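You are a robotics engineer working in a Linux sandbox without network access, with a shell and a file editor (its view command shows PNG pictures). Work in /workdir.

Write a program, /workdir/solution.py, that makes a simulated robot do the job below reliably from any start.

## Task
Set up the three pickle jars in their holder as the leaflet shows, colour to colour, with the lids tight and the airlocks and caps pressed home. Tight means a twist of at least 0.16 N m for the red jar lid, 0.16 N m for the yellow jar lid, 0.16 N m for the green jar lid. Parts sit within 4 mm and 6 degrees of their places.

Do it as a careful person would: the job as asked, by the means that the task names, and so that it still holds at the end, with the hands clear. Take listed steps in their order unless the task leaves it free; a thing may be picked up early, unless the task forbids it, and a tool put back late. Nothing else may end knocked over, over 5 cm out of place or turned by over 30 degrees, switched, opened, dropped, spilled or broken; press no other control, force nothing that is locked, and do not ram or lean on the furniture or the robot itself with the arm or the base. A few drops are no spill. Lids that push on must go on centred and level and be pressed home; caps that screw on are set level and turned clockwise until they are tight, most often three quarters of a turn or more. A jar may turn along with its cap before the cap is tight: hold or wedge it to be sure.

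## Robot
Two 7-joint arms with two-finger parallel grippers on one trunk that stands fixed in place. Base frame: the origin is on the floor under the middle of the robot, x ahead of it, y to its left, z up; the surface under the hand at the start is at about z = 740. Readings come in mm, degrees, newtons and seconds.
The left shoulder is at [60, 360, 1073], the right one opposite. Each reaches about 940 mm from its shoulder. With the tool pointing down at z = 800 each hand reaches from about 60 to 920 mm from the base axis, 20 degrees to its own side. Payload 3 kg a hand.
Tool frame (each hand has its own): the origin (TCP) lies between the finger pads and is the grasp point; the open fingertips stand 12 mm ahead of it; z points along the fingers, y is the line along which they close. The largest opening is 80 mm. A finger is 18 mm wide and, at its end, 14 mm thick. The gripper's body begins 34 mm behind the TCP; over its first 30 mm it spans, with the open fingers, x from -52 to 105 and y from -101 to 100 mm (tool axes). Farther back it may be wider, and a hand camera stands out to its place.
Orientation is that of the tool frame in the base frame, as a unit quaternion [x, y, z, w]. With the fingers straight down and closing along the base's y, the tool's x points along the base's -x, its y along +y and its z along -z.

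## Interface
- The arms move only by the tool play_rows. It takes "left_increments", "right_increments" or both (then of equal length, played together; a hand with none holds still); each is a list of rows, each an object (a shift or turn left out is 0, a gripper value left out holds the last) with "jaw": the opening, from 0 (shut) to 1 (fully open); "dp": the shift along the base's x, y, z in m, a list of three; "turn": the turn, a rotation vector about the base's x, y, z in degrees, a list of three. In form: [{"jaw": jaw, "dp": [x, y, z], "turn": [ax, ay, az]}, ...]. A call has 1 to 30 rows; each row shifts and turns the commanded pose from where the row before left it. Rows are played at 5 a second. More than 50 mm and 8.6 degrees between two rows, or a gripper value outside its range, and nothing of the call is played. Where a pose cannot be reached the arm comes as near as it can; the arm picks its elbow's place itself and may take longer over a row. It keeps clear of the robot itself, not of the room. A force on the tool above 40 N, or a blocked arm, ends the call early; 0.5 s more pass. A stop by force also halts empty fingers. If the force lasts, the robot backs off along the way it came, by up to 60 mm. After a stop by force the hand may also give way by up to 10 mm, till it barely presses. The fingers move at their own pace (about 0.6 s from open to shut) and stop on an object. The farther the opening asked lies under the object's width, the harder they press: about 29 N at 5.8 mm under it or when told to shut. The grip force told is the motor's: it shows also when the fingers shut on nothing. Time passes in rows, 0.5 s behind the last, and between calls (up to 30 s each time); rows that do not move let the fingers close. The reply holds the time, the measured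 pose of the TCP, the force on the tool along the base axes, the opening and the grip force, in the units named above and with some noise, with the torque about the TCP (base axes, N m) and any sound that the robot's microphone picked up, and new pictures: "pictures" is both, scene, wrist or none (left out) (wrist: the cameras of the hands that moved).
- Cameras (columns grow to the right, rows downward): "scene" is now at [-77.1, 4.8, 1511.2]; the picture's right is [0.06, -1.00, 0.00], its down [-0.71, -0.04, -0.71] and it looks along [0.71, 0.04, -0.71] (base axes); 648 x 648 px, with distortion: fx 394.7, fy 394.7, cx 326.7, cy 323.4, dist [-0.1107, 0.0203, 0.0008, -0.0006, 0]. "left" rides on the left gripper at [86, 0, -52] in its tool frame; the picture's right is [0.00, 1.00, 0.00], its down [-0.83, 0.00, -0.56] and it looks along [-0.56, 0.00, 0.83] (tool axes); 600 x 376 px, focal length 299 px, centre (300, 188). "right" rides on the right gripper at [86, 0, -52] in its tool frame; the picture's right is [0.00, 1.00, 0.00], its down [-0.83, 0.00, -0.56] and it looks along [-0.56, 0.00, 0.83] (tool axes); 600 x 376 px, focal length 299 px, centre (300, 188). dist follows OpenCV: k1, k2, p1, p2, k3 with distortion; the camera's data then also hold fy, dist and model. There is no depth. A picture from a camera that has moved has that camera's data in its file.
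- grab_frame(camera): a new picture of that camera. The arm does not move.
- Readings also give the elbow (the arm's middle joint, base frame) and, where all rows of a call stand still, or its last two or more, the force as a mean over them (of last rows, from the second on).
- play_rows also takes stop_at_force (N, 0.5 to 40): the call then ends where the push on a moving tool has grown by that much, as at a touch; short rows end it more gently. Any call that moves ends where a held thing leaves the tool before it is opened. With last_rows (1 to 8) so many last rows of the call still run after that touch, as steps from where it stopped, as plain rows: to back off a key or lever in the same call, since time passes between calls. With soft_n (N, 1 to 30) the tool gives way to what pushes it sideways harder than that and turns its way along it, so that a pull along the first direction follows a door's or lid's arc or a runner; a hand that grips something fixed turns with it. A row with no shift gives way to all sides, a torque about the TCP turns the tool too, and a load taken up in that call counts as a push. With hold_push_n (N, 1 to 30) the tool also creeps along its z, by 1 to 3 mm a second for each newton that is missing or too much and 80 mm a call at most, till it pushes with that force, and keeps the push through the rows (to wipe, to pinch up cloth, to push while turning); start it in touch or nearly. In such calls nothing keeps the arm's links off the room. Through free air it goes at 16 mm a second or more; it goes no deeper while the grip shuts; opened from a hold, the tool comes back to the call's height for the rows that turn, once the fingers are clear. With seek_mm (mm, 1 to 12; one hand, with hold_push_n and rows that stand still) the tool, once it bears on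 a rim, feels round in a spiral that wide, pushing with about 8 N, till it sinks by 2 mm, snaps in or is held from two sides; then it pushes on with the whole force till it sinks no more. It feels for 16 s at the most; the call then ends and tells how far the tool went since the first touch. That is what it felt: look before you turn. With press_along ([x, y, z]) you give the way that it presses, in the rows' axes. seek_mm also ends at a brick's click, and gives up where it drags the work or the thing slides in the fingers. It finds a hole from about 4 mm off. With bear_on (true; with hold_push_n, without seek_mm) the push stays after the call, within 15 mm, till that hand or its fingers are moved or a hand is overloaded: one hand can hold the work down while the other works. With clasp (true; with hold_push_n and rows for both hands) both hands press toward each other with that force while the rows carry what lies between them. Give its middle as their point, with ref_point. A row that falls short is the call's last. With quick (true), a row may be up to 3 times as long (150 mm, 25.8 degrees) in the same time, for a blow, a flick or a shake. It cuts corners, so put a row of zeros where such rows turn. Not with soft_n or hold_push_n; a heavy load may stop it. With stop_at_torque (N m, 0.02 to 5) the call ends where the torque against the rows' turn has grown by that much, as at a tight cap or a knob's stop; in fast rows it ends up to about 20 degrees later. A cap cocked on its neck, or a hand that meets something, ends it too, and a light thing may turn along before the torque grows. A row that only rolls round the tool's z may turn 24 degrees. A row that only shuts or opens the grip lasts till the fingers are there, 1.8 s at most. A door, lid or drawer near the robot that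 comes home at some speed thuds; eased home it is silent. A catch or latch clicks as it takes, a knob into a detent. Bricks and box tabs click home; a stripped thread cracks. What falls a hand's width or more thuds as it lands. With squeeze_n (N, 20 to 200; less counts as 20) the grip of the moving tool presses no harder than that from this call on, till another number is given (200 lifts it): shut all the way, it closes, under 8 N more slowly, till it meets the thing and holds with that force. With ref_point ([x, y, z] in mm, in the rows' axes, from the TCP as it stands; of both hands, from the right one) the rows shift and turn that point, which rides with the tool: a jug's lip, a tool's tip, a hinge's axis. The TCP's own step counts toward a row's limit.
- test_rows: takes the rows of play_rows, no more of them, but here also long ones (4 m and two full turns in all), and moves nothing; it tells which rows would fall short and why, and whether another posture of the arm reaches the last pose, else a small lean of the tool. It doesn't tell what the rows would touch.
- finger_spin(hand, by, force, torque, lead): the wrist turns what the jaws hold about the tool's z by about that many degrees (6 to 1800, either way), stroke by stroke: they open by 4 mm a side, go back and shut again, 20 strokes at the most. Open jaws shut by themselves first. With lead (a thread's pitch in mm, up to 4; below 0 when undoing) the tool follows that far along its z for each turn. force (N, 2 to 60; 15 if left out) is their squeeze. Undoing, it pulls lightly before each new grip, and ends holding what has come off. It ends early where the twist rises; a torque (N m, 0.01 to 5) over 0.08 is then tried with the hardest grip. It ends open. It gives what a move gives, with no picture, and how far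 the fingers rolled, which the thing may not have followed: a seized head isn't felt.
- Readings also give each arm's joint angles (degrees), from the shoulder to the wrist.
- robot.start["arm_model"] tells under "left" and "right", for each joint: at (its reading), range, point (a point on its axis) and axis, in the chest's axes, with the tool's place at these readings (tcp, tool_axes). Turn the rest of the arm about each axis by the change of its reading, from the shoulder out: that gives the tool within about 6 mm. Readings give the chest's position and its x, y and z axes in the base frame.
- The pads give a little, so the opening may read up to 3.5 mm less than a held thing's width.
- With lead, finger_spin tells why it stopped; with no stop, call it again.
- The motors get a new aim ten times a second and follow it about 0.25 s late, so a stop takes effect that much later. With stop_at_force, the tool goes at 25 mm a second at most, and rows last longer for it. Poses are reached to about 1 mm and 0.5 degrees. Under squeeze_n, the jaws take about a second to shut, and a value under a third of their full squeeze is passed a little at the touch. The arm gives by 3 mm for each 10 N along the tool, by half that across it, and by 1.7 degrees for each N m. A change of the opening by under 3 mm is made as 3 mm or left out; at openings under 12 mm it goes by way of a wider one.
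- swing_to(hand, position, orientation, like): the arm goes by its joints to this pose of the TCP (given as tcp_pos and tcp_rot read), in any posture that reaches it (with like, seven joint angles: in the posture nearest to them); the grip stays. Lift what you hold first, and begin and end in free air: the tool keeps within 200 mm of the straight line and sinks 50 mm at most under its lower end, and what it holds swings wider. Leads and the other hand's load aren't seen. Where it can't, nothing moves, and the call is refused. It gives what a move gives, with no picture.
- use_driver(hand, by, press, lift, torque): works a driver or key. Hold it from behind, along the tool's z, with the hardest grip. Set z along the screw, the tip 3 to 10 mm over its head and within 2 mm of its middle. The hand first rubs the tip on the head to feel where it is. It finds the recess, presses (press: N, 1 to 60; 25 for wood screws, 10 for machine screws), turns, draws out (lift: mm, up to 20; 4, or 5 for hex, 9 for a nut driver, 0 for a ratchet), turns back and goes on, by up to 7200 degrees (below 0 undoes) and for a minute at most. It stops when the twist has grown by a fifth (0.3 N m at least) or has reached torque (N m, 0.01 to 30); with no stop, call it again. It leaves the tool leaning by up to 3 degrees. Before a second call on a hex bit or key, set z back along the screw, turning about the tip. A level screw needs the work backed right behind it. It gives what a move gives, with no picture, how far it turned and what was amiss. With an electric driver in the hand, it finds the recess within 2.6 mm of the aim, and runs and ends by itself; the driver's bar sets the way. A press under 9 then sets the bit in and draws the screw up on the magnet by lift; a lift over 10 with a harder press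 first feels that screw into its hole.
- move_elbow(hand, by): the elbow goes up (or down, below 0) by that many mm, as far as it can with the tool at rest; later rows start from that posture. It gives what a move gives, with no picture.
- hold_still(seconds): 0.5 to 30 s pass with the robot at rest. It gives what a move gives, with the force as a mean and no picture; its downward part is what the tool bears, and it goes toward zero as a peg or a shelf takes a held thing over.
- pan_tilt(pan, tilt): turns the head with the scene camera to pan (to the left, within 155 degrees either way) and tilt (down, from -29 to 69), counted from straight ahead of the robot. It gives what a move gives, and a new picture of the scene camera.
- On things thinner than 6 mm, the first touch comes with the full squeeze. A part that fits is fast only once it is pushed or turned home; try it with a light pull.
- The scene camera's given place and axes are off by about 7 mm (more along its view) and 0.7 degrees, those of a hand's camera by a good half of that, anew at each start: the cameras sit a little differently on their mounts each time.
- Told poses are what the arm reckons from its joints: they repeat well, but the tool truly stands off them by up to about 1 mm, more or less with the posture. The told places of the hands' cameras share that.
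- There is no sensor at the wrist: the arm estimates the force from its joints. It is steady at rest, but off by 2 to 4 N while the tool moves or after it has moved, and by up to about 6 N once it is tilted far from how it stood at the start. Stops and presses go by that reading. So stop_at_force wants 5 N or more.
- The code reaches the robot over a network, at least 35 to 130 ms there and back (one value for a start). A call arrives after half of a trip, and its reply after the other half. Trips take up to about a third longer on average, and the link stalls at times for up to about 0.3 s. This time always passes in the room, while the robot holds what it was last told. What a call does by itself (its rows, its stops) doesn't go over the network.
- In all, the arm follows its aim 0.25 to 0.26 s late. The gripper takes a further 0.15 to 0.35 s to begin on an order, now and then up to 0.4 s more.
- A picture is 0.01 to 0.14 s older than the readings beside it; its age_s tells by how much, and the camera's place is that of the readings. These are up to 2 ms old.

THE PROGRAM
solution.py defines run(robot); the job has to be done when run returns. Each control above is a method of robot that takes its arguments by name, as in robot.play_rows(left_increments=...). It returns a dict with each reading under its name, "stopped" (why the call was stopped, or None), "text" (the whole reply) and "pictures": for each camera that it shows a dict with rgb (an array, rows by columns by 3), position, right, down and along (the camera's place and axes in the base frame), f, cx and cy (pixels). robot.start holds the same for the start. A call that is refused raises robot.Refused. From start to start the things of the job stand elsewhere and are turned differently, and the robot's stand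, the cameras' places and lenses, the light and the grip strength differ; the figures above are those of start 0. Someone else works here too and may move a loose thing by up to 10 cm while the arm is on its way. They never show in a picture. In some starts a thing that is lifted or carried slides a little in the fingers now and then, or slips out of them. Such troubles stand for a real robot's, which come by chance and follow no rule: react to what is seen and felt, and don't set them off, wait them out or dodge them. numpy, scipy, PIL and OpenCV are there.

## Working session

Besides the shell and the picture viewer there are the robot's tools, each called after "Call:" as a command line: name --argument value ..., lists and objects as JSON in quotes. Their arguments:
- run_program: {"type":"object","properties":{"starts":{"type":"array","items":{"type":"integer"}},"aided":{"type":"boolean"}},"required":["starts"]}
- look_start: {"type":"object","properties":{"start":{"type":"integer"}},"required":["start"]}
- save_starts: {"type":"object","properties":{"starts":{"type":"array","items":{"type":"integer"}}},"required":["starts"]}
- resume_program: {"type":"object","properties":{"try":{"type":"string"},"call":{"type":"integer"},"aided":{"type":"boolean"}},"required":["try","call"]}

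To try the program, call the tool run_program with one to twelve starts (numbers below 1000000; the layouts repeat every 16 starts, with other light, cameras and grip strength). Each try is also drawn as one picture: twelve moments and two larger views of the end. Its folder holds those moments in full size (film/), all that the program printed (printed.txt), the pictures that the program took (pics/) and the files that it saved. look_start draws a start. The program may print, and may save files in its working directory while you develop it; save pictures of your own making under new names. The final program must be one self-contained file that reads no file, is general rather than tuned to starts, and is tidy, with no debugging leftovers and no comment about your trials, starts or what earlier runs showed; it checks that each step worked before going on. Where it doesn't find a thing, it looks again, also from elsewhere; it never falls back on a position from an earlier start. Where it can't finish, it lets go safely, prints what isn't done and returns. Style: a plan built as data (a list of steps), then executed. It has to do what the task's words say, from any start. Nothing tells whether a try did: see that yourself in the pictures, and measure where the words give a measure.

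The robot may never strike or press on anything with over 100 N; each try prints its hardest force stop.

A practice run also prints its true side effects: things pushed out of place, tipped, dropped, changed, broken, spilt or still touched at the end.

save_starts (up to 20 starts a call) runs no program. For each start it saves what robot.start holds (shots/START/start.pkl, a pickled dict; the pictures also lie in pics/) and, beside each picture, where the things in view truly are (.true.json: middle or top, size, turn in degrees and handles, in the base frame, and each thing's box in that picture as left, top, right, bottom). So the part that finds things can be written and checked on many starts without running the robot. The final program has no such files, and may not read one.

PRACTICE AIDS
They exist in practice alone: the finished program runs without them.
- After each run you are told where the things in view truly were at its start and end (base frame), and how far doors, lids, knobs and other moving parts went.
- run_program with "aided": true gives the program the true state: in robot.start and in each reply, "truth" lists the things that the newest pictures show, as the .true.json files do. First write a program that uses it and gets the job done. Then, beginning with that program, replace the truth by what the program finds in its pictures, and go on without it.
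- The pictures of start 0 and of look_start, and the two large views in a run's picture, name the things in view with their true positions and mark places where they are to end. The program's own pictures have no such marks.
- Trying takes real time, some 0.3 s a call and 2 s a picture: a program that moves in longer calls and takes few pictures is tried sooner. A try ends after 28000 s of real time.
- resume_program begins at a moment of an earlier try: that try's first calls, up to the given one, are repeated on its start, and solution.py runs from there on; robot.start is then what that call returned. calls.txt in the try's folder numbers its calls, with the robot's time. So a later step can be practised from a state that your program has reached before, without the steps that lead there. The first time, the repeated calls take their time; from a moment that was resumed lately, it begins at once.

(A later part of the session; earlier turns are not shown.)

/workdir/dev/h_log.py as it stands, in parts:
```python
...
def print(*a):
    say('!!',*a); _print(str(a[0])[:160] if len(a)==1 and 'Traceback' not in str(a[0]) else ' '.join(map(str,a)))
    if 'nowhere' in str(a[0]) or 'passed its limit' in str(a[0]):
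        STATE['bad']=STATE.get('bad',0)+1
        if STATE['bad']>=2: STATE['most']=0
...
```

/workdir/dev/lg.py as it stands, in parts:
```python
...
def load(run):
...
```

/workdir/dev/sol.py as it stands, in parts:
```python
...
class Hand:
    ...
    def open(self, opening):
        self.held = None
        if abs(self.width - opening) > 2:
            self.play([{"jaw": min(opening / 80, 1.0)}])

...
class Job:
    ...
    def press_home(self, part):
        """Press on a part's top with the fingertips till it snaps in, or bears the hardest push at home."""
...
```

```bash
cd /workdir; cat dev/src/10_geometry.py; cat dev/lg.py; cat dev/h_log.py; cat dev/h_drop.py
```

```text
"""Set up three pickle jars in their holder: jars, weights, lids, airlocks, caps.

Everything is found with the two hand cameras, by fitting the outlines of coloured models to
the pictures. Lengths are in mm, angles in degrees, poses are 4 x 4 matrices in the base frame.
"""
from collections import Counter
from collections.abc import Callable
from dataclasses import dataclass, replace
from functools import cache, cached_property, partial
from itertools import product

import cv2
import numpy as np
from numpy.linalg import inv as inverse
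from scipy.spatial.transform import Rotation

TABLE = 740.0
HANDS = ("left", "right")
COLOURS = ("red", "yellow", "green")
UP = np.array([0.0, 0.0, 1.0])
WORK_AREA = ((250.0, 1010.0), (-600.0, 650.0))


# ---------------------------------------------------------------- poses

def spin(axis, degrees):
    """The rotation matrix for a turn about an axis."""
    axis = np.asarray(axis, float)
    return Rotation.from_rotvec(axis / np.linalg.norm(axis) * degrees, degrees=True).as_matrix()


def turned(yaw=0.0, tilt=0.0):
    """A tilt about y, then a yaw about z."""
    (cy, ct), (sy, st) = np.cos(np.radians([yaw, tilt])), np.sin(np.radians([yaw, tilt]))
    return np.array([[cy * ct, -sy, cy * st], [sy * ct, cy, sy * st], [-st, 0.0, ct]])


def pointing(yaw=0.0, tilt=0.0):
    """The tool pointing down; a positive tilt swings the fingers to the camera's side."""
    return turned(yaw, tilt + 180.0)


def pose_of(position=(0.0, 0.0, 0.0), rotation=np.eye(3)):
    pose = np.eye(4)
    pose[:3, :3], pose[:3, 3] = rotation, position
    return pose


def shifted(pose, by):
    """Poses moved by vectors; either may be a stack."""
    by = np.asarray(by, float)
    change = np.zeros(by.shape[:-1] + (4, 4))
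    change[..., :3, 3] = by
    return pose + change


def at_height(pose, z):
    return shifted(pose, UP * (z - pose[2, 3]))


def apply(pose, points):
    """Points given in a pose's frame, in the frame outside; the pose may be a stack."""
    origin = pose[..., :3, 3] if pose.ndim == 2 else pose[..., None, :3, 3]
    return np.asarray(points, float) @ np.swapaxes(pose[..., :3, :3], -1, -2) + origin


def rotation_vector(matrix):
    return Rotation.from_matrix(matrix).as_rotvec(degrees=True)


def apart(a, b):
    """How far two poses lie from each other: (mm, degrees)."""
    return (np.linalg.norm(a[:3, 3] - b[:3, 3]),
            np.linalg.norm(rotation_vector(a[:3, :3] @ b[:3, :3].T)))


def heading(vector):
    return np.degrees(np.arctan2(vector[1], vector[0]))


def lean(pose):
    """The angle between a thing's own axis and the vertical."""
    return np.degrees(np.arccos(np.clip(pose[2, 2], -1.0, 1.0)))


def wrapped(degrees):
    return (degrees + 180.0) % 360.0 - 180.0


def spaced(points, distance):
    """The points in their order, without those that lie near an earlier one."""
    chosen = []
    for point in points:
        if all(np.linalg.norm(point - other) > distance for other in chosen):
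            chosen.append(point)
    return chosen


def ramp(value, low, high):
    return np.clip((value - low) / (high - low), 0.0, 1.0)


# ---------------------------------------------------------------- the things

def rings(*profile, count=40):
    """Points on circles round z, given as (radius, height)."""
    angle = np.arange(count) * 2 * np.pi / count
    return np.concatenate([np.c_[r * np.cos(angle), r * np.sin(angle), np.full(count, float(z))]
                           for r, z in profile])


def corners(xs, ys, zs):
    return np.array(list(product(xs, ys, zs)), float)


def shell(xs, ys, zs, step=10.0):
    """Points all over the faces of a box."""
    spans = [np.linspace(a, b, int(np.ceil((b - a) / step)) + 1) for a, b in (xs, ys, zs)]
    points = corners(*spans)
    return points[((points == points.min(0)) | (points == points.max(0))).any(1)]


@dataclass
class Patch:
    """A convex piece of one tint ("{}": the thing's colour). Higher layers hide lower ones."""
    tint: str
    points: np.ndarray
    facing: np.ndarray = None
    layer: int = 0
    least_slant: float = 0.2


@dataclass
class Rim:
    """A circle on a round wall, with the tint above (side 1) or below it (side -1)."""
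    tint: str
    radius: float
    height: float
    side: int


@dataclass
class Grip:
    """A stretch of a thing by which it can be taken."""
    width: float
    low: float
    high: float
    cost: float = 0.0
    slant: float = 180.0           # the most that the fingers may lean from the thing's top
    final: bool = True             # whether the thing can go into its seat held so
    leans: tuple = (0, 180)        # how the thing may lie to be taken so
    backs: tuple = (0, 3, 6)       # how far the TCP may stop short of the thing's axis


@dataclass
class Seat:
    """How a part sits on the one before it."""
    host: str
    height: float                  # of its origin over the host's
    depth: float                   # how far it goes in
    slant: float                   # the most that the hand may lean as it puts it in
    proud: float = 3.0             # the most that it stands out when it is merely set in


@dataclass
class Shape:
    """A kind of thing. Its origin is the middle of its foot as it stands when assembled."""
    patches: list
    solid: np.ndarray
    anchors: tuple = (0,)          # the patches whose blobs suggest where it is
    rests: tuple = (0,)            # the leans at which it can lie; the first is the usual one
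    round: bool = True
    rims: tuple = ()
    disc: float = None             # a flat thing's thickness at its edge
    grips: tuple = ()
    seat: Seat = None

    def __post_init__(self):
        self.height = self.solid[:, 2].max()
        self.middle = UP * self.height / 2
        self.radius = np.linalg.norm(self.solid - self.middle, axis=1).max()
        self.girth = np.linalg.norm(self.solid[:, :2], axis=1).max()

    def resting(self, xy, rotation, support=TABLE):
        """The pose with its middle over xy and its lowest point on the support."""
        foot = (self.solid @ rotation[2]).min()
        return pose_of([*(xy - (rotation @ self.middle)[:2]), support - foot], rotation)


POCKET = {"red": -95.0, "yellow": 0.0, "green": 95.0}
LEAFLET_FACE = turned(0, 27)
AIRLOCK_PROFILE = ((3.3, 0), (5, 4.5), (5, 12.5), (8.9, 12.6), (8.9, 21), (16, 33), (16, 90))
MARKS = [Patch(f"{colour} print", corners((x - 24, x + 24), (-44.5, -35.5), (34.3,)), UP, 1)
         for colour, x in POCKET.items()]
NAME_PLATES = corners((-130, 130), (-48,), (4, 30))


def label(tint, yaw, foot=(0, 0, 0)):
    """The label on one face of a jar."""
    return Patch(tint, corners((29.2,), (-20, 20), (46, 70)) @ turned(yaw).T + foot, turned(yaw)[:, 0])


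SHAPES = {
    "holder": Shape(
        MARKS + [Patch("oak", np.r_[corners((-148, 148), (-43, 43), (34,)),
                                    corners((-143, 143), (-48, 48), (34,))], UP)],
        shell((-148, 148), (-48, 48), (0, 34)), anchors=(0, 1, 2), round=False),
    "filled holder": Shape(
        [replace(mark, facing=turned(-90, 60)[:, 2], least_slant=0.4) for mark in MARKS]
        + [label(f"{colour} print", yaw, (x, 0, 9)) for yaw in (-90, 90) for colour, x in POCKET.items()],
        shell((-148, 148), (-48, 48), (0, 34)), anchors=range(9), round=False),
    "rack": Shape(
        [Patch("pale", corners((-85, 85), (-26, 26), (18,)), UP)],
        shell((-85, 85), (-26, 26), (0, 18)), round=False),
    "leaflet": Shape(
        [Patch("paper", corners((0,), (-210, 210), (0, 297)) @ LEAFLET_FACE.T, -LEAFLET_FACE[:, 0])],
        np.r_[shell((-1, -1), (-212, 212), (0, 297)) @ LEAFLET_FACE.T,
              shell((130, 195), (-212, 212), (265, 265))], round=False),
    "jar": Shape(
        [label("{} print", yaw) for yaw in (0, 90, 180, 270)],
        np.r_[shell((-29, 29), (-29, 29), (0, 84)),
              rings((28, 91), (26, 98), (26, 108), (26, 118), count=24)],
        rests=(0, 90, 180), round=False,
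        grips=(Grip(54, 99, 118, leans=(0, 30)),
               Grip(58, 28, 83, final=False, leans=(30, 180), backs=(15, 18, 21))),
        seat=Seat("holder", 9, 25, 45)),
    "weight": Shape(
        [Patch("glass", rings((19.7, 0), (21.5, 1.8), (21.5, 10.6), (20.3, 11.8))),
         Patch("glass", rings((7, 11.8), (7, 25.8), (5.8, 27), count=20))],
        np.r_[rings((21.5, 0), (21.5, 11), (12, 11), count=24), rings((7, 19), (7, 27), count=12)],
        rests=(0, 90, 132, 180), disc=11.8,
        grips=(Grip(14, 12.5, 27, slant=90), Grip(43, 0, 11, final=False)),
        seat=Seat("jar", 84, 34, 15)),
    "lid": Shape(
        [Patch("{}", rings((29.6, 0), (29.6, 15))),
         Patch("black", rings((10, 15), (10, 19), count=24), UP, 1, -0.02)],
        np.r_[rings((29.5, 0), (29.5, 15), (20, 15), count=32), rings((10, 19), count=12)],
        rests=(0, 90, 168, 180), disc=15,
        grips=(Grip(59, 0, 19),), seat=Seat("jar", 106, 12, 35, 9)),
    "airlock": Shape(
        [Patch("{}", rings(*AIRLOCK_PROFILE[4:6]), -UP, 0, -0.88),
         Patch("{}", rings(*AIRLOCK_PROFILE[3:5], count=24), -UP, 0, -0.88),
         Patch("grey", rings(*AIRLOCK_PROFILE[5:])),
         Patch("grey", rings(*AIRLOCK_PROFILE[:3], count=16))],
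        np.r_[rings(*AIRLOCK_PROFILE[:5], count=12),
              rings(*[(16, z) for z in np.linspace(33, 90, 8)], (8, 90), count=16)],
        rests=(90, 180),
        rims=(Rim("{}", 16, 33, -1), Rim("{}", 16.2, 57.3, 1), Rim("{}", 16.2, 59.2, -1)),
        grips=(Grip(32, 41, 73), Grip(32, 49, 81, 0.3), Grip(32, 57, 89, 1.0)),
        seat=Seat("lid", 8, 11, 65, 4.5)),
    "cap": Shape(
        [Patch("{}", rings((18.9, 0), (18.9, 11.8), (17.7, 13)))],
        rings((19, 0), (19, 13), (9, 13), count=24),
        rests=(0, 90, 180), disc=13,
        grips=(Grip(38, 0, 13),), seat=Seat("airlock", 80.3, 10, 50, 6)),
}


@dataclass(eq=False)
class Thing:
    kind: str
    colour: str = None
    pose: np.ndarray = None        # None while its place is not known
    placed: bool = False           # in its seat
    fast: bool = False             # screwed tight or snapped in, if it is made for that
    trace: np.ndarray = None       # where it was before it went astray
    lettering: np.ndarray = None   # how a jar's label looks the right way up
    fumbles: int = 0               # how often the fingers failed to get it where it lies

    @property
    def shape(self):
        return SHAPES[self.kind]

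    @property
    def name(self):
        return f"{self.colour} {self.kind}" if self.colour else self.kind

    @property
    def key(self):
        return self.kind, self.colour

    @property
    def middle(self):
        return apply(self.pose, self.shape.middle)

    @property
    def points(self):
        return apply(self.pose, self.shape.solid)

    def tint(self, part):
        return part.tint.format(self.colour)

    def at(self, pose):
        return replace(self, pose=pose)

    def lose(self):
        if self.pose is not None:
            self.trace = np.r_[self.middle[:2], TABLE + 10]
        self.pose, self.placed, self.fast = None, False, False


# The hand as boxes in the tool frame: (x range, y range, z range).
HAND_BODY = [((-23, 23), (-102, 102), (-100, -34)), ((-52, -23), (-19, 19), (-82, -45)),
             ((23, 80), (-8, 8), (-100, -66)), ((76, 97), (-15, 15), (-86, -49)),
             ((97, 113), (-15, 15), (-86, -62)), ((-47, 47), (-95, 102), (-170, -100))]
CAMERA = np.array([86.0, 0.0, -52.0])
CAMERA_ALONG = np.array([-0.56, 0.0, 0.83])


def finger_boxes(opening):
    pieces = [(9, 0, 14, (-2, 12)), (10, 0, 20, (-12, -2)), (11, 4, 27, (-36, -12))]
    return [((-x, x), sorted(side * (opening / 2 + y) for y in (near, far)), zs)
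            for side in (-1, 1) for x, near, far, zs in pieces]

# load the views of a logged try
from sol import *
import pickle,glob,sys
from ev3 import crop,sheet
def load(run):
    f=glob.glob(f'/workdir/runs/{run}*/log.pkl')[0]; D=pickle.load(open(f,'rb')); eyes={}
    for h,(m,t) in D['eyes'].items(): eyes[h]=Eye(); eyes[h].mount=m; eyes[h].table=t
    V=[]
    for d in D['views']:
        M=d['told']; T=[Thing(k,c,p,pl) for (k,c),(p,pl) in d['things'].items()]
        v=View(dict(rgb=d['rgb'],right=M[:3,0],down=M[:3,1],along=M[:3,2],position=M[:3,3],f=d['focal'],cx=d['centre'][0],cy=d['centre'][1]),eyes[d['hand']],d['tool'],d['opening'],T)
        v.n=d['n']; v.truth=d['truth']; v.tag=d['tag']; v.held=d['held']; v.T={t.key:t for t in T}; v.hand=d['hand']; V.append(v)
    return V
def show(v,things=(),k=1.0):
    im=v.rgb.copy()
    for t in things:
        if t.pose is None: continue
        P,_,e=edge_errors(t,v,2)
        for p,x in zip(v.project(P),e): cv2.circle(im,tuple(int(round(z)) for z in p),1,(0,0,255) if abs(x)<1.2 else (255,0,255),-1)
    im=cv2.resize(im[::-1,::-1],None,fx=k,fy=k,interpolation=cv2.INTER_AREA); cv2.putText(im,'#%d %s'%(v.n,v.tag[-1]),(4,14),0,.5,(255,255,255),1); return im
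if __name__=='__main__':
    V=load(sys.argv[1]); ns=[int(x) for x in sys.argv[2:]]
    sheet([show(v,[v.T[v.held]] if v.held else []) for v in V if v.n in ns],min(3,len(ns)))


# ======== development logging (not part of the final program)
import pickle,time,traceback
LOG=[]; STATE={'t':0,'n':0}; TRACE=[]
def say(*a): TRACE.append(' '.join(['%6.1f #%d'%(STATE['t'],STATE['n']),*map(str,a)]))
_print=print
def print(*a):
    say('!!',*a); _print(str(a[0])[:160] if len(a)==1 and 'Traceback' not in str(a[0]) else ' '.join(map(str,a)))
    if 'nowhere' in str(a[0]) or 'passed its limit' in str(a[0]):
        STATE['bad']=STATE.get('bad',0)+1
        if STATE['bad']>=2: STATE['most']=0
def f3(v): return '(%s)'%','.join('%.1f'%x for x in v)
def err(t,view):
    if t.pose is None: return 'none'
    c=[x for x in getattr(view,'truth',None) or [] if x['name'].split()[-1]==t.kind and (t.kind in('weight','holder') or x['name'].startswith(t.colour))]
    s='%s ag %.2f/%d'%(t.name,*agreement(t,view))
    if not c: return s+' at '+f3(t.middle)
    x=min(c,key=lambda x:np.linalg.norm(t.middle-x['centre']))
    return s+' err %s lean %.1f/%s'%(f3(t.middle-x['centre']),lean(t.pose),x.get('tilt'))
def wrap(cls,name,after=None,before=None):
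    old=getattr(cls,name)
    def new(self,*a,**k):
        if before: before(self,*a,**k)
        r=old(self,*a,**k)
        if after: after(self,r,*a,**k)
        return r
    setattr(cls,name,new)
class Enough(BaseException): pass
class Spy:
    def __init__(s,robot): s.r=robot; s.start={**STATE.get('start',{}),**robot.start}; s.Refused=robot.Refused
    def __getattr__(s,n):
        def f(**k):
            if STATE['n']>STATE.get('most',1300): raise Enough()
            STATE['n']+=1; r=getattr(s.r,n)(**k); STATE['t']=r.get('t',STATE['t']); STATE['truth']=r.get('truth')
            h=[l for l in r['text'].splitlines() if l.startswith('heard')]
            if h: say('   ',h)
            if n=='move_elbow': say('    elbow',k['hand'],r[k['hand']+'_elbow'])
            if n=='finger_spin' or 'seek_mm' in k: say('   ',n,[l for l in r['text'].splitlines() if not l.startswith(('left_','right_','chest','head ','t:','truth','left joints','right joints'))][:5],r[k.get('hand') and k['hand']+'_tcp_pos' or [x for x in k if 'incr' in x][0].split('_')[0]+'_tcp_pos'])
            elif r.get('stopped') and 'as was asked' not in r['stopped']: say('    STOP',n,r['stopped'][:150])
            return r
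        return f
def _look(h,v,*a):
    STATE['lastview']=v; v.truth=STATE.get('truth'); v.tag=[f.name for f in traceback.extract_stack()[-6:-2]]
    LOG.append(dict(n=STATE['n'],rgb=v.rgb,told=v.told,tool=v.tool,opening=v.opening,focal=v.focal,centre=v.centre,hand=h.name,truth=v.truth,tag=v.tag,held=h.held and h.held.key,things={t.key:(t.pose,t.placed) for t in v.things}))
wrap(Hand,'look',_look)
wrap(Hand,'vault',before=lambda h,*a:say('   VAULT',h.name))
wrap(Hand,'feel',lambda h,r,p,f,*a:say('    feel',f,'touch' if r else 'free',f3((h.pose-p)[:3,3]),'z %.1f'%h.pose[2,3]))
wrap(Hand,'shut',lambda h,r:say('    shut',h.width,h.readings[h.name+'_gripper_force']))
wrap(Scene,'recheck',lambda S,r,p,v:say('   recheck',r,err(p,v)))
wrap(Scene,'recheck_holder',lambda S,r,h,v:say('   holder',err(S.holder,v)))
wrap(Scene,'search',lambda S,r,t,*a:say('   found',t.name,f3(t.middle),'lean %.0f'%lean(t.pose),'placed'*t.placed),lambda S,t,*a:say('   SEARCH',t.name))
wrap(Scene,'examine',lambda S,r,p,pt:say('   examine',r,f3(pt),err(p,STATE['lastview']) if r else ''))
wrap(Job,'take',before=lambda J,p,m:say('  take',p.name,f3(p.middle),m.hand.name,'slant %.0f skew %d cost %.1f'%(m.hold.slant,m.hold.skew,m.cost),'' if m.spot is None else 'to %s lean %.0f'%(f3(m.spot[:3,3]),lean(m.spot))))
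wrap(Job,'shove',before=lambda J,p,m:say('  SHOVE',p.name,f3(p.middle),m.hand.name,'cost %.1f'%m.cost,f3(m.way),'tilt %.0f'%(180-lean(m.start))))
wrap(Scene,'review',lambda S,r,v:say('   review lost',[p.name for p in S.parts.values() if p.pose is None]))
_if=in_fingers
def in_fingers(t,v):
    r=_if(t,v); a,b=inverse(v.tool)@t.pose,inverse(v.tool)@r.pose; STATE['v']=v
    say('   grasp',err(r,v),'change',f3(apply(b,t.shape.middle)-apply(a,t.shape.middle)),f3(rotation_vector(b[:3,:3]@a[:3,:3].T))); return r
wrap(Job,'line_up',lambda J,r,h:say('   lined',err(J.scene.hosts(h.held)[-1],STATE['v']),'off',f3((r-h.pose)[:2,3]),'z %.1f'%r[2,3]))
wrap(Job,'let_go',lambda J,v,h,o:STATE.update(v=v))
wrap(Job,'seat',lambda J,r,h:say('   seated',err(STATE['p'],STATE['v']),'fast',STATE['p'].fast),lambda J,h:STATE.update(p=h.held))
wrap(Scene,'shows_seated',lambda S,r,p,v:say('   shows',r,err(fitted(p.at(S.home(p)),[v],(1,1,5,.01,.01,.01)),v)))
wrap(Job,'attempt',before=lambda J,w,*a:say('STEP',w))
wrap(Job,'__init__',lambda J,r,robot:STATE.update(job=J))
_run=run
def run(robot):
    t=time.process_time()
    try: _run(Spy(robot))
    except BaseException: print(traceback.format_exc()[-700:])
    J=STATE['job']
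    pickle.dump(dict(views=LOG,eyes={h.name:(h.eye.mount,h.eye.table) for h in J.scene.hands}),open('log.pkl','wb'))
    print('cpu %.0f'%(time.process_time()-t),'views',len(LOG),'calls',STATE['n'],'t',STATE['t'])
    open('trace.txt','w').write('\n'.join(TRACE)+'\n')

# ======== practice only: let carried parts fall, to exercise the recovery
import random
_play=Hand.play
def _dropping(self,rows,**options):
    rng=STATE.setdefault('rng',random.Random(str(self.robot.start['left_tcp_pos'])+'a'))
    if self.held and not options and 'dp' in rows[0] and STATE.get('drops',0)<5 and rng.random()<0.05 and self.pose[2,3]+1000*sum(r['dp'][2] for r in rows)>770:
        STATE['drops']=STATE.get('drops',0)+1; k=rng.randrange(len(rows)); name=self.held.name
        rows=rows[:k]+[{**rows[k],'jaw':min(1,(self.width+12)/80)}]+rows[k+1:k+3]
        _play(self,rows+[{}]*2); say('   DROP',name,f3(self.pose[:3,3]))
        return _play(self,[{'jaw':0}])
    return _play(self,rows,**options)
Hand.play=_dropping
STATE['most']=1800
```

```bash
cd /workdir; grep -n "press the green cap" -A40 runs/028_start148/trace.txt | head -90; ls runs/028_start148 runs/028_start148/film; sed -n '668,686p' runs/028_start148/calls.txt | cut -c1-260
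```

```text
251:1169.1 #657 STEP press the green cap onto its airlock
252-1169.1 #657   take green cap (640.6,-410.1,746.5) right slant 0 skew 0 cost 0.1 
253-1174.7 #661     elbow left [-93.0, 325.0, 1359.0]
254-1183.2 #667    recheck True green cap ag 0.65/120 err (-0.9,-0.7,0.5) lean 0.0/0
255-1187.4 #669     feel 8.0 free (-0.1,-0.3,0.3) z 753.8
256-1189.0 #670     shut 37.1 28.4
257-1197.8 #676    grasp green cap ag 1.00/85 err (-0.6,-0.6,-1.1) lean 0.2/0 change (-0.5,-0.6,1.4) (-0.0,-0.3,0.0)
258-1197.8 #676    holder holder ag 0.89/289 err (-1.4,0.4,-0.0) lean 0.0/0
259-1197.8 #676    lined green airlock ag 0.00/89 err (-0.5,-0.4,-0.0) lean 0.0/0 off (0.1,0.2) z 958.5
260-1201.0 #678     feel 8.0 free (0.9,0.5,3.2) z 958.7
261-1207.1 #679     ['heard: snap']
262-1207.1 #679     feel 29.0 touch (0.8,0.0,16.8) z 947.5
263-1209.2 #682    seated green cap ag 0.00/120 err (9.5,203.6,188.8) lean 0.0/106 fast True
264-1209.2 #682 STEP look the jars over
265-1229.6 #700    shows True red cap ag 1.00/83 err (-0.1,0.5,0.8) lean 0.0/0
266-1229.6 #700    shows True yellow cap ag 0.99/69 err (-0.1,0.0,0.6) lean 0.0/0
267-1229.6 #700    shows False green cap ag 0.00/37 err (9.5,217.6,189.8) lean 0.0/105
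268-1229.6 #700    shows False green cap ag 0.03/87 err (9.5,217.2,188.5) lean 0.0/105
269-1229.6 #700    shows False green cap ag 0.00/30 err (9.5,217.6,189.8) lean 0.0/105
270-1229.6 #700    SEARCH green cap
271-1233.2 #704    shows False green cap ag 0.00/117 err (9.5,217.6,189.8) lean 0.0/105
272-1236.5 #709    shows False green cap ag 0.01/86 err (9.5,217.6,187.8) lean 0.0/105
273-1239.5 #713    shows False green cap ag 0.02/86 err (9.5,217.6,189.3) lean 0.0/105
274-1242.6 #717    shows False green cap ag 0.00/111 err (9.5,217.6,189.8) lean 0.0/105
275-1285.7 #745    review lost ['green cap']
276-1306.0 #760    examine True (624.8,-192.5,759.0) green cap ag 0.43/70 err (-1.1,0.6,-0.5) lean 73.7/105
277-1306.0 #760    found green cap (622.9,-189.4,759.5) lean 74 
278:1306.0 #760 STEP press the green cap onto its airlock
279-1306.0 #760   take green cap (622.9,-189.4,759.5) left slant 35 skew 0 cost 4.0 
280-1313.8 #764     elbow right [-101.0, -343.1, 1356.2]
281-1324.2 #770    recheck True green cap ag 0.98/58 err (0.3,1.5,-0.5) lean 73.7/105
282-1326.6 #772     ['heard: pop']
283-1326.6 #772     feel 8.0 touch (0.8,-0.6,41.9) z 804.2
284:1327.6 #773 !! press the green cap onto its airlock: the hand met something over the green cap
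285:1327.6 #773 STEP press the green cap onto its airlock
286-1327.6 #773    SEARCH green cap
287-1368.8 #800    review lost ['green cap']
288-1405.4 #826    examine True (621.9,-197.5,759.0) green cap ag 0.56/94 err (-1.1,0.2,-0.9) lean 101.5/102
289-1405.4 #826    found green cap (622.9,-195.8,759.1) lean 102 
290-1405.4 #826   take green cap (622.9,-195.8,759.1) right slant 105 skew 0 cost 23.7 to (516.2,-136.2,755.6) lean 55
291-1418.1 #832    recheck True green cap ag 0.57/72 err (-0.6,0.4,-0.9) lean 101.5/102
292-1422.1 #834     feel 8.0 free (-0.1,1.0,0.4) z 763.8
293-1424.0 #835     shut 36.4 27.8
294-1425.5 #836    DROP green cap (622.9,-188.4,824.1)
295:1427.1 #837 !! press the green cap onto its airlock: the green cap slipped out of the fingers
296:1427.1 #837 STEP press the green cap onto its airlock
297-1459.1 #878    review lost ['green cap']
298-1459.1 #878    SEARCH green cap
299-1494.9 #902    review lost ['green cap']
300-1531.3 #928    examine True (621.0,-199.7,759.0) green cap ag 0.45/95 err (-0.9,0.2,-1.2) lean 102.8/102
301-1531.3 #928    found green cap (621.1,-197.8,758.8) lean 103 
302-1531.3 #928   take green cap (621.1,-197.8,758.8) right slant 65 skew 0 cost 11.7 to (514.7,-140.0,755.6) lean 55
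303-1544.8 #934    recheck True green cap ag 0.63/115 err (-0.9,0.4,-1.2) lean 102.8/102
304-1549.0 #936     feel 8.0 free (-0.2,0.8,-0.2) z 756.7
305-1550.7 #937     shut 37.1 28.2
306-1557.8 #941    DROP green cap (525.3,-141.2,791.7)
307:1559.4 #942 !! press the green cap onto its airlock: the green cap slipped out of the fingers
308:1559.4 #942 STEP press the green cap onto its airlock
309-1559.4 #942    SEARCH green cap
310-1573.8 #952     elbow right [160.0, -377.1, 1384.1]
311-1582.6 #957     elbow right [75.0, -298.9, 1394.0]
312-1593.9 #963     elbow right [204.1, -379.9, 1365.9]
313-1600.3 #969     elbow right [226.1, -382.9, 1353.0]
314-1601.4 #971    review lost ['green cap']
315-1601.4 #971    examine True (531.9,-146.7,759.0) green cap ag 0.84/96 err (-1.3,-0.5,-0.0) lean 90.0/87
316-1601.4 #971    found green cap (532.7,-146.5,759.0) lean 90 
317-1601.4 #971   take green cap (532.7,-146.5,759.0) left slant 35 skew 0 cost 3.5 
318-1610.2 #975     elbow right [-91.9, -316.9, 1359.0]
319-1621.7 #980    recheck True green cap ag 0.98/59 err (-0.9,-0.7,-0.0) lean 90.0/87
320-1625.6 #982     feel 8.0 touch (-0.4,-0.9,8.1) z 767.1
321:1626.6 #983 !! press the green cap onto its airlock: the hand met something over the green cap
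322:1626.6 #983 STEP press the green cap onto its airlock
323-1626.6 #983    SEARCH green cap
324-1639.4 #990     elbow right [-44.9, -419.0, 1376.0]
325-1672.9 #1011    review lost ['green cap']
326-1672.9 #1011    examine True (541.0,-151.1,759.0) green cap ag 0.70/96 err (-1.3,0.3,-0.0) lean 90.0/87
327-1672.9 #1011    found green cap (541.7,-150.7,759.0) lean 90 
328-1672.9 #1011   take green cap (541.7,-150.7,759.0) right slant 75 skew 0 cost 21.6 to (463.8,-63.8,755.6) lean 55
329-1687.4 #1017    recheck True green cap ag 0.69/115 err (-1.3,0.2,-0.0) lean 90.0/87
330-1690.1 #1019     feel 8.0 touch (0.3,1.1,27.2) z 791.9
331:1691.0 #1020 !! press the green cap onto its airlock: the hand met something over the green cap
332:1691.0 #1020 STEP press the green cap onto its airlock
333-1691.0 #1020    SEARCH green cap
334-1730.7 #1045    review lost ['green cap']
335-1730.7 #1045    examine True (541.0,-151.2,759.0) green cap ag 0.73/96 err (-1.2,0.1,-0.0) lean 90.0/87
336-1730.7 #1045    found green cap (541.8,-150.9,759.0) lean 90 
337-1730.7 #1045   take green cap (541.8,-150.9,759.0) right slant 35 skew 0 cost 30.3 
338-1739.5 #1051    recheck True green cap ag 0.87/63 err (-1.5,0.4,-0.0) lean 90.0/87
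339-1742.2 #1053     feel 8.0 touch (-0.6,0.0,22.6) z 783.3
340:1743.1 #1054 !! press the green cap onto its airlock: the hand met something over the green cap
runs/028_start148:
calls.txt
film
film.png
log.pkl
pics
printed.txt
solution.py
trace.txt

runs/028_start148/film:
00_0s.png
01_53s.png
02_105s.png
03_200s.png
04_313s.png
05_490s.png
06_863s.png
07_1068s.png
08_1324s.png
09_1635s.png
10_2019s.png
11_2466s.png
668 1184.2 s play_rows
669 1187.4 s play_rows
670 1189.0 s play_rows
671 1190.2 s play_rows
672 1190.4 s test_rows
673 1192.5 s play_rows
674 1196.9 s play_rows
675 1197.8 s play_rows
676 1197.9 s grab_frame
677 1198.9 s play_rows
678 1201.0 s play_rows
679 1207.1 s play_rows
680 1208.2 s play_rows
681 1209.2 s play_rows
682 1209.2 s grab_frame
683 1209.3 s test_rows
684 1210.5 s play_rows
685 1214.5 s play_rows
686 1215.4 s play_rows
```

```bash
cd /workdir/dev; python3 lg.py 028_start148 676 682; cd ..; grep -h "feel 29" runs/02[5-8]*/trace.txt | awk '{print $NF}' | sort -n | uniq -c | tr '\n' ';'
```

```text
      1 919.0;      2 919.2;      1 919.9;      1 920.0;      1 920.4;      1 920.7;      1 921.3;      1 922.4;      1 922.6;      1 923.8;      1 924.5;      1 925.7;      1 925.8;      1 925.9;      1 926.0;      1 926.2;      3 926.3;      1 926.4;      6 926.5;      3 926.6;      2 926.7;      8 926.8;      3 926.9;      1 927.0;      1 927.1;      2 927.2;      2 927.4;      1 927.5;      1 927.6;      2 927.9;      1 928.0;      1 928.3;      1 929.7;      1 937.3;      1 941.2;      1 941.3;      1 941.4;      1 942.5;      1 942.7;      1 942.8;      1 943.6;      1 947.5;      2 950.0;      1 950.3;      1 950.6;      3 950.7;      3 951.2;      1 953.0;      1 953.9;      1 954.0;      1 954.2;      1 954.7;      2 955.0;      1 955.1;      1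 955.2;      2 955.3;      2 955.4;      2 955.5;      1 955.7;      2 955.8;      1 955.9;      1 956.0;      1 956.1;      1 956.2;      3 956.3;      1 956.4;      1 956.5;      2 956.6;      1 956.7;      2 957.0;      2 957.2;      1 957.6;      1 957.7;      1 957.8;      1 958.3;      1 958.5;      1 958.7;      1 959.1;      1 959.2;      1 959.6;      1 959.7;      1 960.0;      1 960.4;      1 960.5;      1 960.6;
```

View /tmp/o.png

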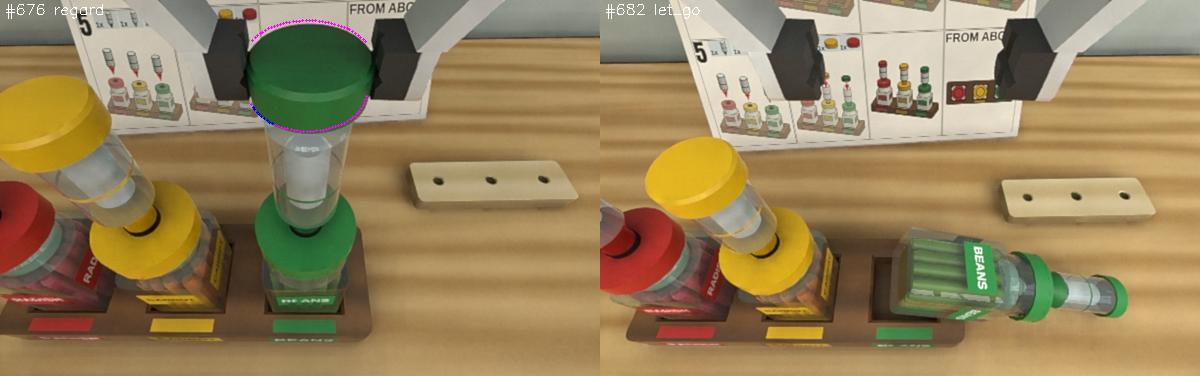

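```bash
cd /workdir; cat > solution.py <<'E'
import cv2, numpy as np
def run(robot):
    n=[0]
    def rep(tag,r):
        print(tag,r['t'],r['right_tcp_pos'],r['right_ft_force'],r['right_torque'],r['right_width'],r['right_gripper_force'],[l for l in r['text'].splitlines() if l.startswith('heard')],r.get('stopped'))
        for x in r.get('truth') or []:
            if x['name'].startswith('green') or 'holder' in x['name']: print('   ',x['name'],x['centre'],x.get('tilt'))
    rep('start',robot.start)
    r=robot.play_rows(right_increments=[{'jaw':0.8}],pictures='wrist'); rep('open',r)
    r=robot.play_rows(right_increments=[{'dp':[0,0,0.03]}]*2,pictures='wrist'); rep('rise',r)
E
grep -n "opening" dev/src/50_planner.py | head; grep -n "^HOVER" dev/src/*.py; python3 - <<'E'
import pickle
D=pickle.load(open('/workdir/runs/028_start148/log.pkl','rb'))
for v in D['views']:
    if v['n'] in (676,682): print(v['n'],v['opening'],v['tool'].round(2)); print([(x['name'],x['centre'],x.get('tilt'),x.get('turn')) for x in v['truth']])
E
```

```text
21:    opening: float
137:    def costs(self, hand, tools, openings, room, lift):
142:        tips = tools[:, 2, 3] - 9 * abs(tools[:, 2, 0]) - (openings / 2 + 14) * abs(tools[:, 2, 1]) + 12 * tools[:, 2, 2]
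149:        for opening in np.unique(openings):
150:            some = np.flatnonzero(np.isfinite(costs) & (openings == opening))
151:            costs[some] += self.around.tightness(apply(tools[some], finger_points(opening)))
172:        openings = np.repeat([hold.opening for hold in holds], len(AROUND))
173:        costs, angles = self.costs(hand, tools, openings, Room(self.others + [self.thing.at(pose)]), lift)
dev/src/50_planner.py:7:HOVER = 60.0                       # how high over a grip the hand stops to look
676 37.1 [[-1.000e+00  2.000e-02 -1.000e-02  6.332e+02]
 [ 2.000e-02  1.000e+00  0.000e+00  2.770e+01]
 [ 1.000e-02 -0.000e+00 -1.000e+00  9.776e+02]
 [ 0.000e+00  0.000e+00  0.000e+00  1.000e+00]]
[('oak jar holder', [637.0, 123.0, 757.0], 0, None), ('red label jar', [639.0, 218.0, 808.0], 0, None), ('glass weight', [637.0, 123.0, 846.0], 0, None), ('yellow label jar', [637.0, 123.0, 808.0], 0, None), ('glass weight', [635.0, 28.0, 846.0], 0, None), ('green label jar', [634.0, 28.0, 808.0], 0, None), ('glass weight', [639.0, 218.0, 846.0], 0, None), ('red jar lid', [639.0, 218.0, 865.0], 0, None), ('red airlock', [639.0, 218.0, 908.0], 0, None), ('red airlock cap', [639.0, 218.0, 950.0], 0, None), ('yellow jar lid', [637.0, 123.0, 865.0], 0, None), ('yellow airlock', [637.0, 123.0, 908.0], 0, None), ('yellow airlock cap', [637.0, 123.0, 950.0], 0, None), ('green jar lid', [634.0, 28.0, 865.0], 0, None), ('green airlock', [634.0, 28.0, 908.0], 0, None), ('green airlock cap', [634.0, 28.0, 970.0], 0, None)]
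682 55.8 [[-1.0000e+00  3.0000e-02 -1.0000e-02  6.3370e+02]
 [ 3.0000e-02  1.0000e+00 -0.0000e+00  2.8100e+01]
 [ 1.0000e-02 -0.0000e+00 -1.0000e+00  1.0097e+03]
 [ 0.0000e+00  0.0000e+00  0.0000e+00  1.0000e+00]]
[('oak jar holder', [637.0, 123.0, 757.0], 0, None), ('red label jar', [639.0, 218.0, 808.0], 0, None), ('glass weight', [637.0, 123.0, 846.0], 0, None), ('yellow label jar', [637.0, 123.0, 808.0], 0, None), ('glass weight', [628.0, -79.0, 787.0], 108, None), ('green label jar', [629.0, -40.0, 800.0], 106, None), ('glass weight', [639.0, 218.0, 846.0], 0, None), ('red jar lid', [639.0, 218.0, 865.0], 0, None), ('red airlock', [639.0, 218.0, 908.0], 0, None), ('red airlock cap', [639.0, 218.0, 950.0], 0, None), ('yellow jar lid', [637.0, 123.0, 865.0], 0, None), ('yellow airlock', [637.0, 123.0, 908.0], 0, None), ('yellow airlock cap', [637.0, 123.0, 950.0], 0, None), ('green jar lid', [627.0, -94.0, 784.0], 106, None), ('green airlock', [625.0, -135.0, 772.0], 106, None), ('green airlock cap', [624.0, -176.0, 761.0], 106, None)]
```

Call:
resume_program --try "028_start148" --call 679 --aided true

```text
start 148: the program ran to its end; ended at 1209 s after 2 calls; force stops 0; side effects: none; picture: runs/029_start148/film.png
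truly, at the start (base frame, mm): oak jar holder middle [640.0, 120.0, 757.0], turned -90.0 degrees; red label jar middle [487.0, 358.0, 799.0], turned -94.0 degrees; glass weight middle [534.0, 49.0, 753.0], turned 65.0 degrees; yellow label jar middle [872.0, 457.0, 799.0], turned 121.0 degrees; glass weight middle [593.0, 338.0, 753.0], turned -160.0 degrees; green label jar middle [686.0, 358.0, 799.0], turned -9.0 degrees; glass weight middle [776.0, 79.0, 753.0], turned 3.0 degrees; red jar lid middle [579.0, -212.0, 750.0], turned -12.0 degrees; red airlock middle [780.0, -8.0, 756.0], turned -126.0 degrees; red airlock cap middle [532.0, -88.0, 746.0], turned -106.0 degrees; yellow jar lid middle [469.0, 184.0, 750.0], turned -40.0 degrees; yellow airlock middle [719.0, -13.0, 756.0], turned 55.0 degrees; yellow airlock cap middle [921.0, -183.0, 746.0], turned 111.0 degrees; green jar lid middle [408.0, -115.0, 750.0], turned 113.0 degrees; green airlock middle [719.0, -348.0, 756.0], turned -68.0 degrees; green airlock cap middle [641.0, -410.0, 746.0], turned 0.0 degrees
truly, at the end (base frame, mm): oak jar holder middle [637.0, 123.0, 757.0], turned -91.0 degrees; red label jar middle [639.0, 218.0, 808.0], turned -91.0 degrees; glass weight middle [637.0, 123.0, 846.0], turned 79.0 degrees; yellow label jar middle [637.0, 123.0, 808.0], turned 89.0 degrees; glass weight middle [640.0, -79.0, 790.0], turned -174.0 degrees; green label jar middle [637.0, -39.0, 800.0], turned 4.0 degrees; glass weight middle [639.0, 218.0, 846.0], turned 161.0 degrees; red jar lid middle [639.0, 218.0, 865.0], turned 2.0 degrees; red airlock middle [639.0, 218.0, 908.0], turned -57.0 degrees; red airlock cap middle [639.0, 218.0, 950.0], turned -93.0 degrees; yellow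 jar lid middle [637.0, 123.0, 865.0], turned -131.0 degrees; yellow airlock middle [637.0, 123.0, 908.0], turned -146.0 degrees; yellow airlock cap middle [637.0, 123.0, 950.0], turned 79.0 degrees; green jar lid middle [641.0, -95.0, 788.0], turned -2.0 degrees; green airlock middle [644.0, -136.0, 778.0], turned 15.0 degrees; green airlock cap middle [646.0, -178.0, 769.0], turned -4.0 degrees
start 1207.1 [634.9, 28.5, 947.6] [-1.3, 0.5, -2.6] [-0.03, -0.28, 0.0] 37.8 28.4 ['heard: snap'] stopped in row 28 (right hand): the force on the tool changed by as much as was asked; the commanded pose now lies on the row's line, as far along as the tool got
    oak jar holder [637.0, 123.0, 757.0] 0
    green label jar [634.0, 28.0, 808.0] 0
    green jar lid [634.0, 28.0, 865.0] 0
    green airlock [634.0, 28.0, 908.0] 0
    green airlock cap [634.0, 29.0, 950.0] 0
open 1208.4 [634.0, 28.0, 947.8] [0.2, -0.2, -2.7] [-0.14, -0.31, 0.06] 63.7 0.0 [] None
    oak jar holder [637.0, 123.0, 757.0] 0
    green label jar [633.0, 31.0, 810.0] 4
    green jar lid [633.0, 35.0, 866.0] 4
    green airlock [634.0, 38.0, 909.0] 4
    green airlock cap [634.0, 41.0, 952.0] 4
rise 1209.4 [633.6, 28.6, 1009.0] [0.1, -0.4, -0.5] [0.06, -0.1, 0.05] 63.7 0.0 ['heard: thud'] None
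    oak jar holder [637.0, 123.0, 757.0] 0
    green label jar [637.0, -35.0, 804.0] 103
    green jar lid [642.0, -90.0, 791.0] 103
    green airlock [645.0, -132.0, 781.0] 103
    green airlock cap [649.0, -173.0, 772.0] 103
```

```bash
cd /workdir; cat > solution.py <<'E'
import cv2, numpy as np
def run(robot):
    def rep(tag,r):
        print(tag,r['t'],r['right_tcp_pos'],r['right_ft_force'],r['right_width'],[l for l in r['text'].splitlines() if l.startswith('heard')],(r.get('stopped') or '')[:20],[x['centre'] for x in r.get('truth') or [] if x['name']=='green airlock cap'])
    rep('start',robot.start)
    for f in (8,11,14,17,20,23,26):
        r=robot.play_rows(right_increments=[{'dp':[0,0,-0.001]}]*28,stop_at_force=f,pictures='wrist'); rep('push %d'%f,r)
    r=robot.play_rows(right_increments=[{'jaw':0.8}],pictures='wrist'); rep('open',r)
    r=robot.play_rows(right_increments=[{'dp':[0,0,0.03]}]*2,pictures='wrist'); rep('rise',r)
E
```

```text
(no output)
```

Call:
resume_program --try "028_start148" --call 678 --aided true

```text
start 148: the program ran to its end; ended at 1225 s after 9 calls; force stops 0; side effects: none; picture: runs/030_start148/film.png
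truly, at the start (base frame, mm): oak jar holder middle [640.0, 120.0, 757.0], turned -90.0 degrees; red label jar middle [487.0, 358.0, 799.0], turned -94.0 degrees; glass weight middle [534.0, 49.0, 753.0], turned 65.0 degrees; yellow label jar middle [872.0, 457.0, 799.0], turned 121.0 degrees; glass weight middle [593.0, 338.0, 753.0], turned -160.0 degrees; green label jar middle [686.0, 358.0, 799.0], turned -9.0 degrees; glass weight middle [776.0, 79.0, 753.0], turned 3.0 degrees; red jar lid middle [579.0, -212.0, 750.0], turned -12.0 degrees; red airlock middle [780.0, -8.0, 756.0], turned -126.0 degrees; red airlock cap middle [532.0, -88.0, 746.0], turned -106.0 degrees; yellow jar lid middle [469.0, 184.0, 750.0], turned -40.0 degrees; yellow airlock middle [719.0, -13.0, 756.0], turned 55.0 degrees; yellow airlock cap middle [921.0, -183.0, 746.0], turned 111.0 degrees; green jar lid middle [408.0, -115.0, 750.0], turned 113.0 degrees; green airlock middle [719.0, -348.0, 756.0], turned -68.0 degrees; green airlock cap middle [641.0, -410.0, 746.0], turned 0.0 degrees
truly, at the end (base frame, mm): oak jar holder middle [637.0, 123.0, 757.0], turned -91.0 degrees; red label jar middle [639.0, 218.0, 808.0], turned -91.0 degrees; glass weight middle [637.0, 123.0, 846.0], turned 79.0 degrees; yellow label jar middle [637.0, 123.0, 808.0], turned 89.0 degrees; glass weight middle [634.0, 28.0, 846.0], turned 167.0 degrees; green label jar middle [634.0, 28.0, 808.0], turned -1.0 degrees; glass weight middle [639.0, 218.0, 846.0], turned 161.0 degrees; red jar lid middle [639.0, 218.0, 865.0], turned 2.0 degrees; red airlock middle [639.0, 218.0, 908.0], turned -57.0 degrees; red airlock cap middle [639.0, 218.0, 950.0], turned -93.0 degrees; yellow jar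 lid middle [637.0, 123.0, 865.0], turned -131.0 degrees; yellow airlock middle [637.0, 123.0, 908.0], turned -146.0 degrees; yellow airlock cap middle [637.0, 123.0, 950.0], turned 79.0 degrees; green jar lid middle [634.0, 28.0, 865.0], turned 21.0 degrees; green airlock middle [634.0, 28.0, 908.0], turned -45.0 degrees; green airlock cap middle [634.0, 28.0, 950.0], turned 28.0 degrees
start 1201.0 [634.1, 28.4, 958.9] [-2.3, -0.4, 3.5] 37.1 []  [[635.0, 28.0, 951.0]]
push 8 1202.8 [634.3, 28.4, 959.0] [-1.9, -0.8, 1.7] 37.1 [] stopped in row 6 (ri [[635.0, 28.0, 951.0]]
push 11 1205.0 [634.1, 28.5, 958.9] [-2.0, -1.0, 2.0] 37.1 [] stopped in row 8 (ri [[635.0, 28.0, 951.0]]
push 14 1207.5 [634.2, 28.5, 958.9] [-1.1, -0.3, 3.0] 37.1 [] stopped in row 10 (r [[635.0, 29.0, 951.0]]
push 17 1210.8 [634.3, 28.6, 958.5] [-1.7, -1.0, 2.4] 37.1 [] stopped in row 13 (r [[635.0, 29.0, 951.0]]
push 20 1214.5 [634.6, 28.5, 955.8] [-2.8, -0.7, -0.2] 37.4 ['heard: snap'] stopped in row 16 (r [[635.0, 28.0, 950.0]]
push 23 1218.7 [634.2, 28.8, 952.8] [-1.4, -0.4, 1.5] 37.4 [] stopped in row 18 (r [[634.0, 29.0, 950.0]]
push 26 1222.7 [634.7, 28.5, 952.7] [-2.4, 0.0, 1.1] 37.4 [] stopped in row 17 (r [[635.0, 29.0, 950.0]]
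open 1223.9 [633.5, 27.7, 952.9] [-1.0, -0.6, 0.1] 64.4 []  [[634.0, 28.0, 950.0]]
rise 1224.8 [632.9, 28.1, 1012.1] [-1.3, 1.7, 0.7] 64.4 []  [[634.0, 28.0, 950.0]]
```

```bash
cd /workdir
grep -n "DROP.*weight" -A14 runs/028_start154/trace.txt | cut -c1-150 | head -70; grep -n "did not show" -B8 -A8 runs/028_start153/trace.txt | cut -c1-150
```

```text
73: 333.7 #229    DROP green weight (618.7,-106.0,898.0)
74- 334.9 #230 !! put a weight into the green jar: the green weight slipped out of the fingers
75- 334.9 #230 STEP put a weight into the green jar
76- 334.9 #230    SEARCH green weight
77- 350.3 #239    shows True green weight ag 0.09/120 err (-6.9,-1.5,0.4) lean 0.0/90
78- 350.3 #239    found green weight (618.6,-105.9,846.5) lean 0 placed
79- 350.3 #239 STEP screw the yellow lid on tight
80- 350.3 #239   take yellow lid (735.0,61.4,749.5) left slant 15 skew 0 cost 4.8 
81- 367.1 #248    recheck True yellow lid ag 1.00/183 err (-0.5,-0.2,-0.5) lean 0.0/0
82- 371.3 #250     feel 8.0 free (-0.3,-0.5,0.1) z 755.5
83- 373.0 #251     shut 57.9 36.5
84- 378.7 #257    grasp yellow lid ag 1.00/164 err (-0.2,-0.2,0.6) lean 0.7/0 change (0.2,-0.3,-0.0) (-0.1,1.0,-0.0)
85- 378.7 #257    holder holder ag 0.95/307 err (-1.1,-1.0,-0.0) lean 0.0/0
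86- 378.7 #257    lined yellow jar ag 0.00/0 err (-0.6,-0.4,-0.0) lean 0.0/0 off (-0.4,-0.2) z 870.4
87- 381.9 #259     feel 8.0 touch (0.5,-0.1,8.2) z 875.6
126- 640.0 #393    shows True yellow lid ag 0.96/183 err (0.3,-0.5,-0.2) lean 0.0/0
127- 640.0 #393 STEP screw the red lid on tight
128- 640.0 #393   take red lid (875.8,-153.5,749.5) right slant 25 skew 0 cost 5.4 
129- 658.8 #401    recheck True red lid ag 0.83/180 err (-0.4,-0.7,-0.5) lean 0.0/0
130- 663.2 #403     feel 8.0 free (0.3,0.5,-0.2) z 758.7
131- 665.6 #404     shut 58.1 29.8
132- 673.6 #410    grasp red lid ag 0.98/165 err (0.2,-1.3,0.1) lean 0.2/0 change (0.4,0.8,-0.4) (0.0,0.1,0.0)
133- 700.5 #424     elbow left [296.0, 320.0, 1295.1]
134: 718.8 #435 !! screw the red lid on tight: the holder did not show where it had been
135- 718.8 #435 STEP screw the red lid on tight
136- 732.5 #440    grasp red lid ag 0.99/165 err (0.2,-0.8,-0.6) lean 0.6/0 change (-0.5,0.4,0.3) (0.1,-0.6,0.0)
137- 736.2 #442     feel 8.0 touch (-0.2,0.9,5.8) z 758.7
138- 738.4 #445    recheck True red lid ag 0.89/180 err (-0.3,-0.6,-0.5) lean 0.0/0
139- 738.4 #445   take red lid (479.7,1.4,749.5) left slant 0 skew 0 cost 0.9 
140- 757.6 #454    recheck True red lid ag 0.90/184 err (0.2,-0.7,-0.5) lean 0.0/0
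141- 761.7 #456     feel 8.0 free (0.2,0.4,-0.3) z 753.2
142- 763.4 #457     shut 58.1 29.9
```

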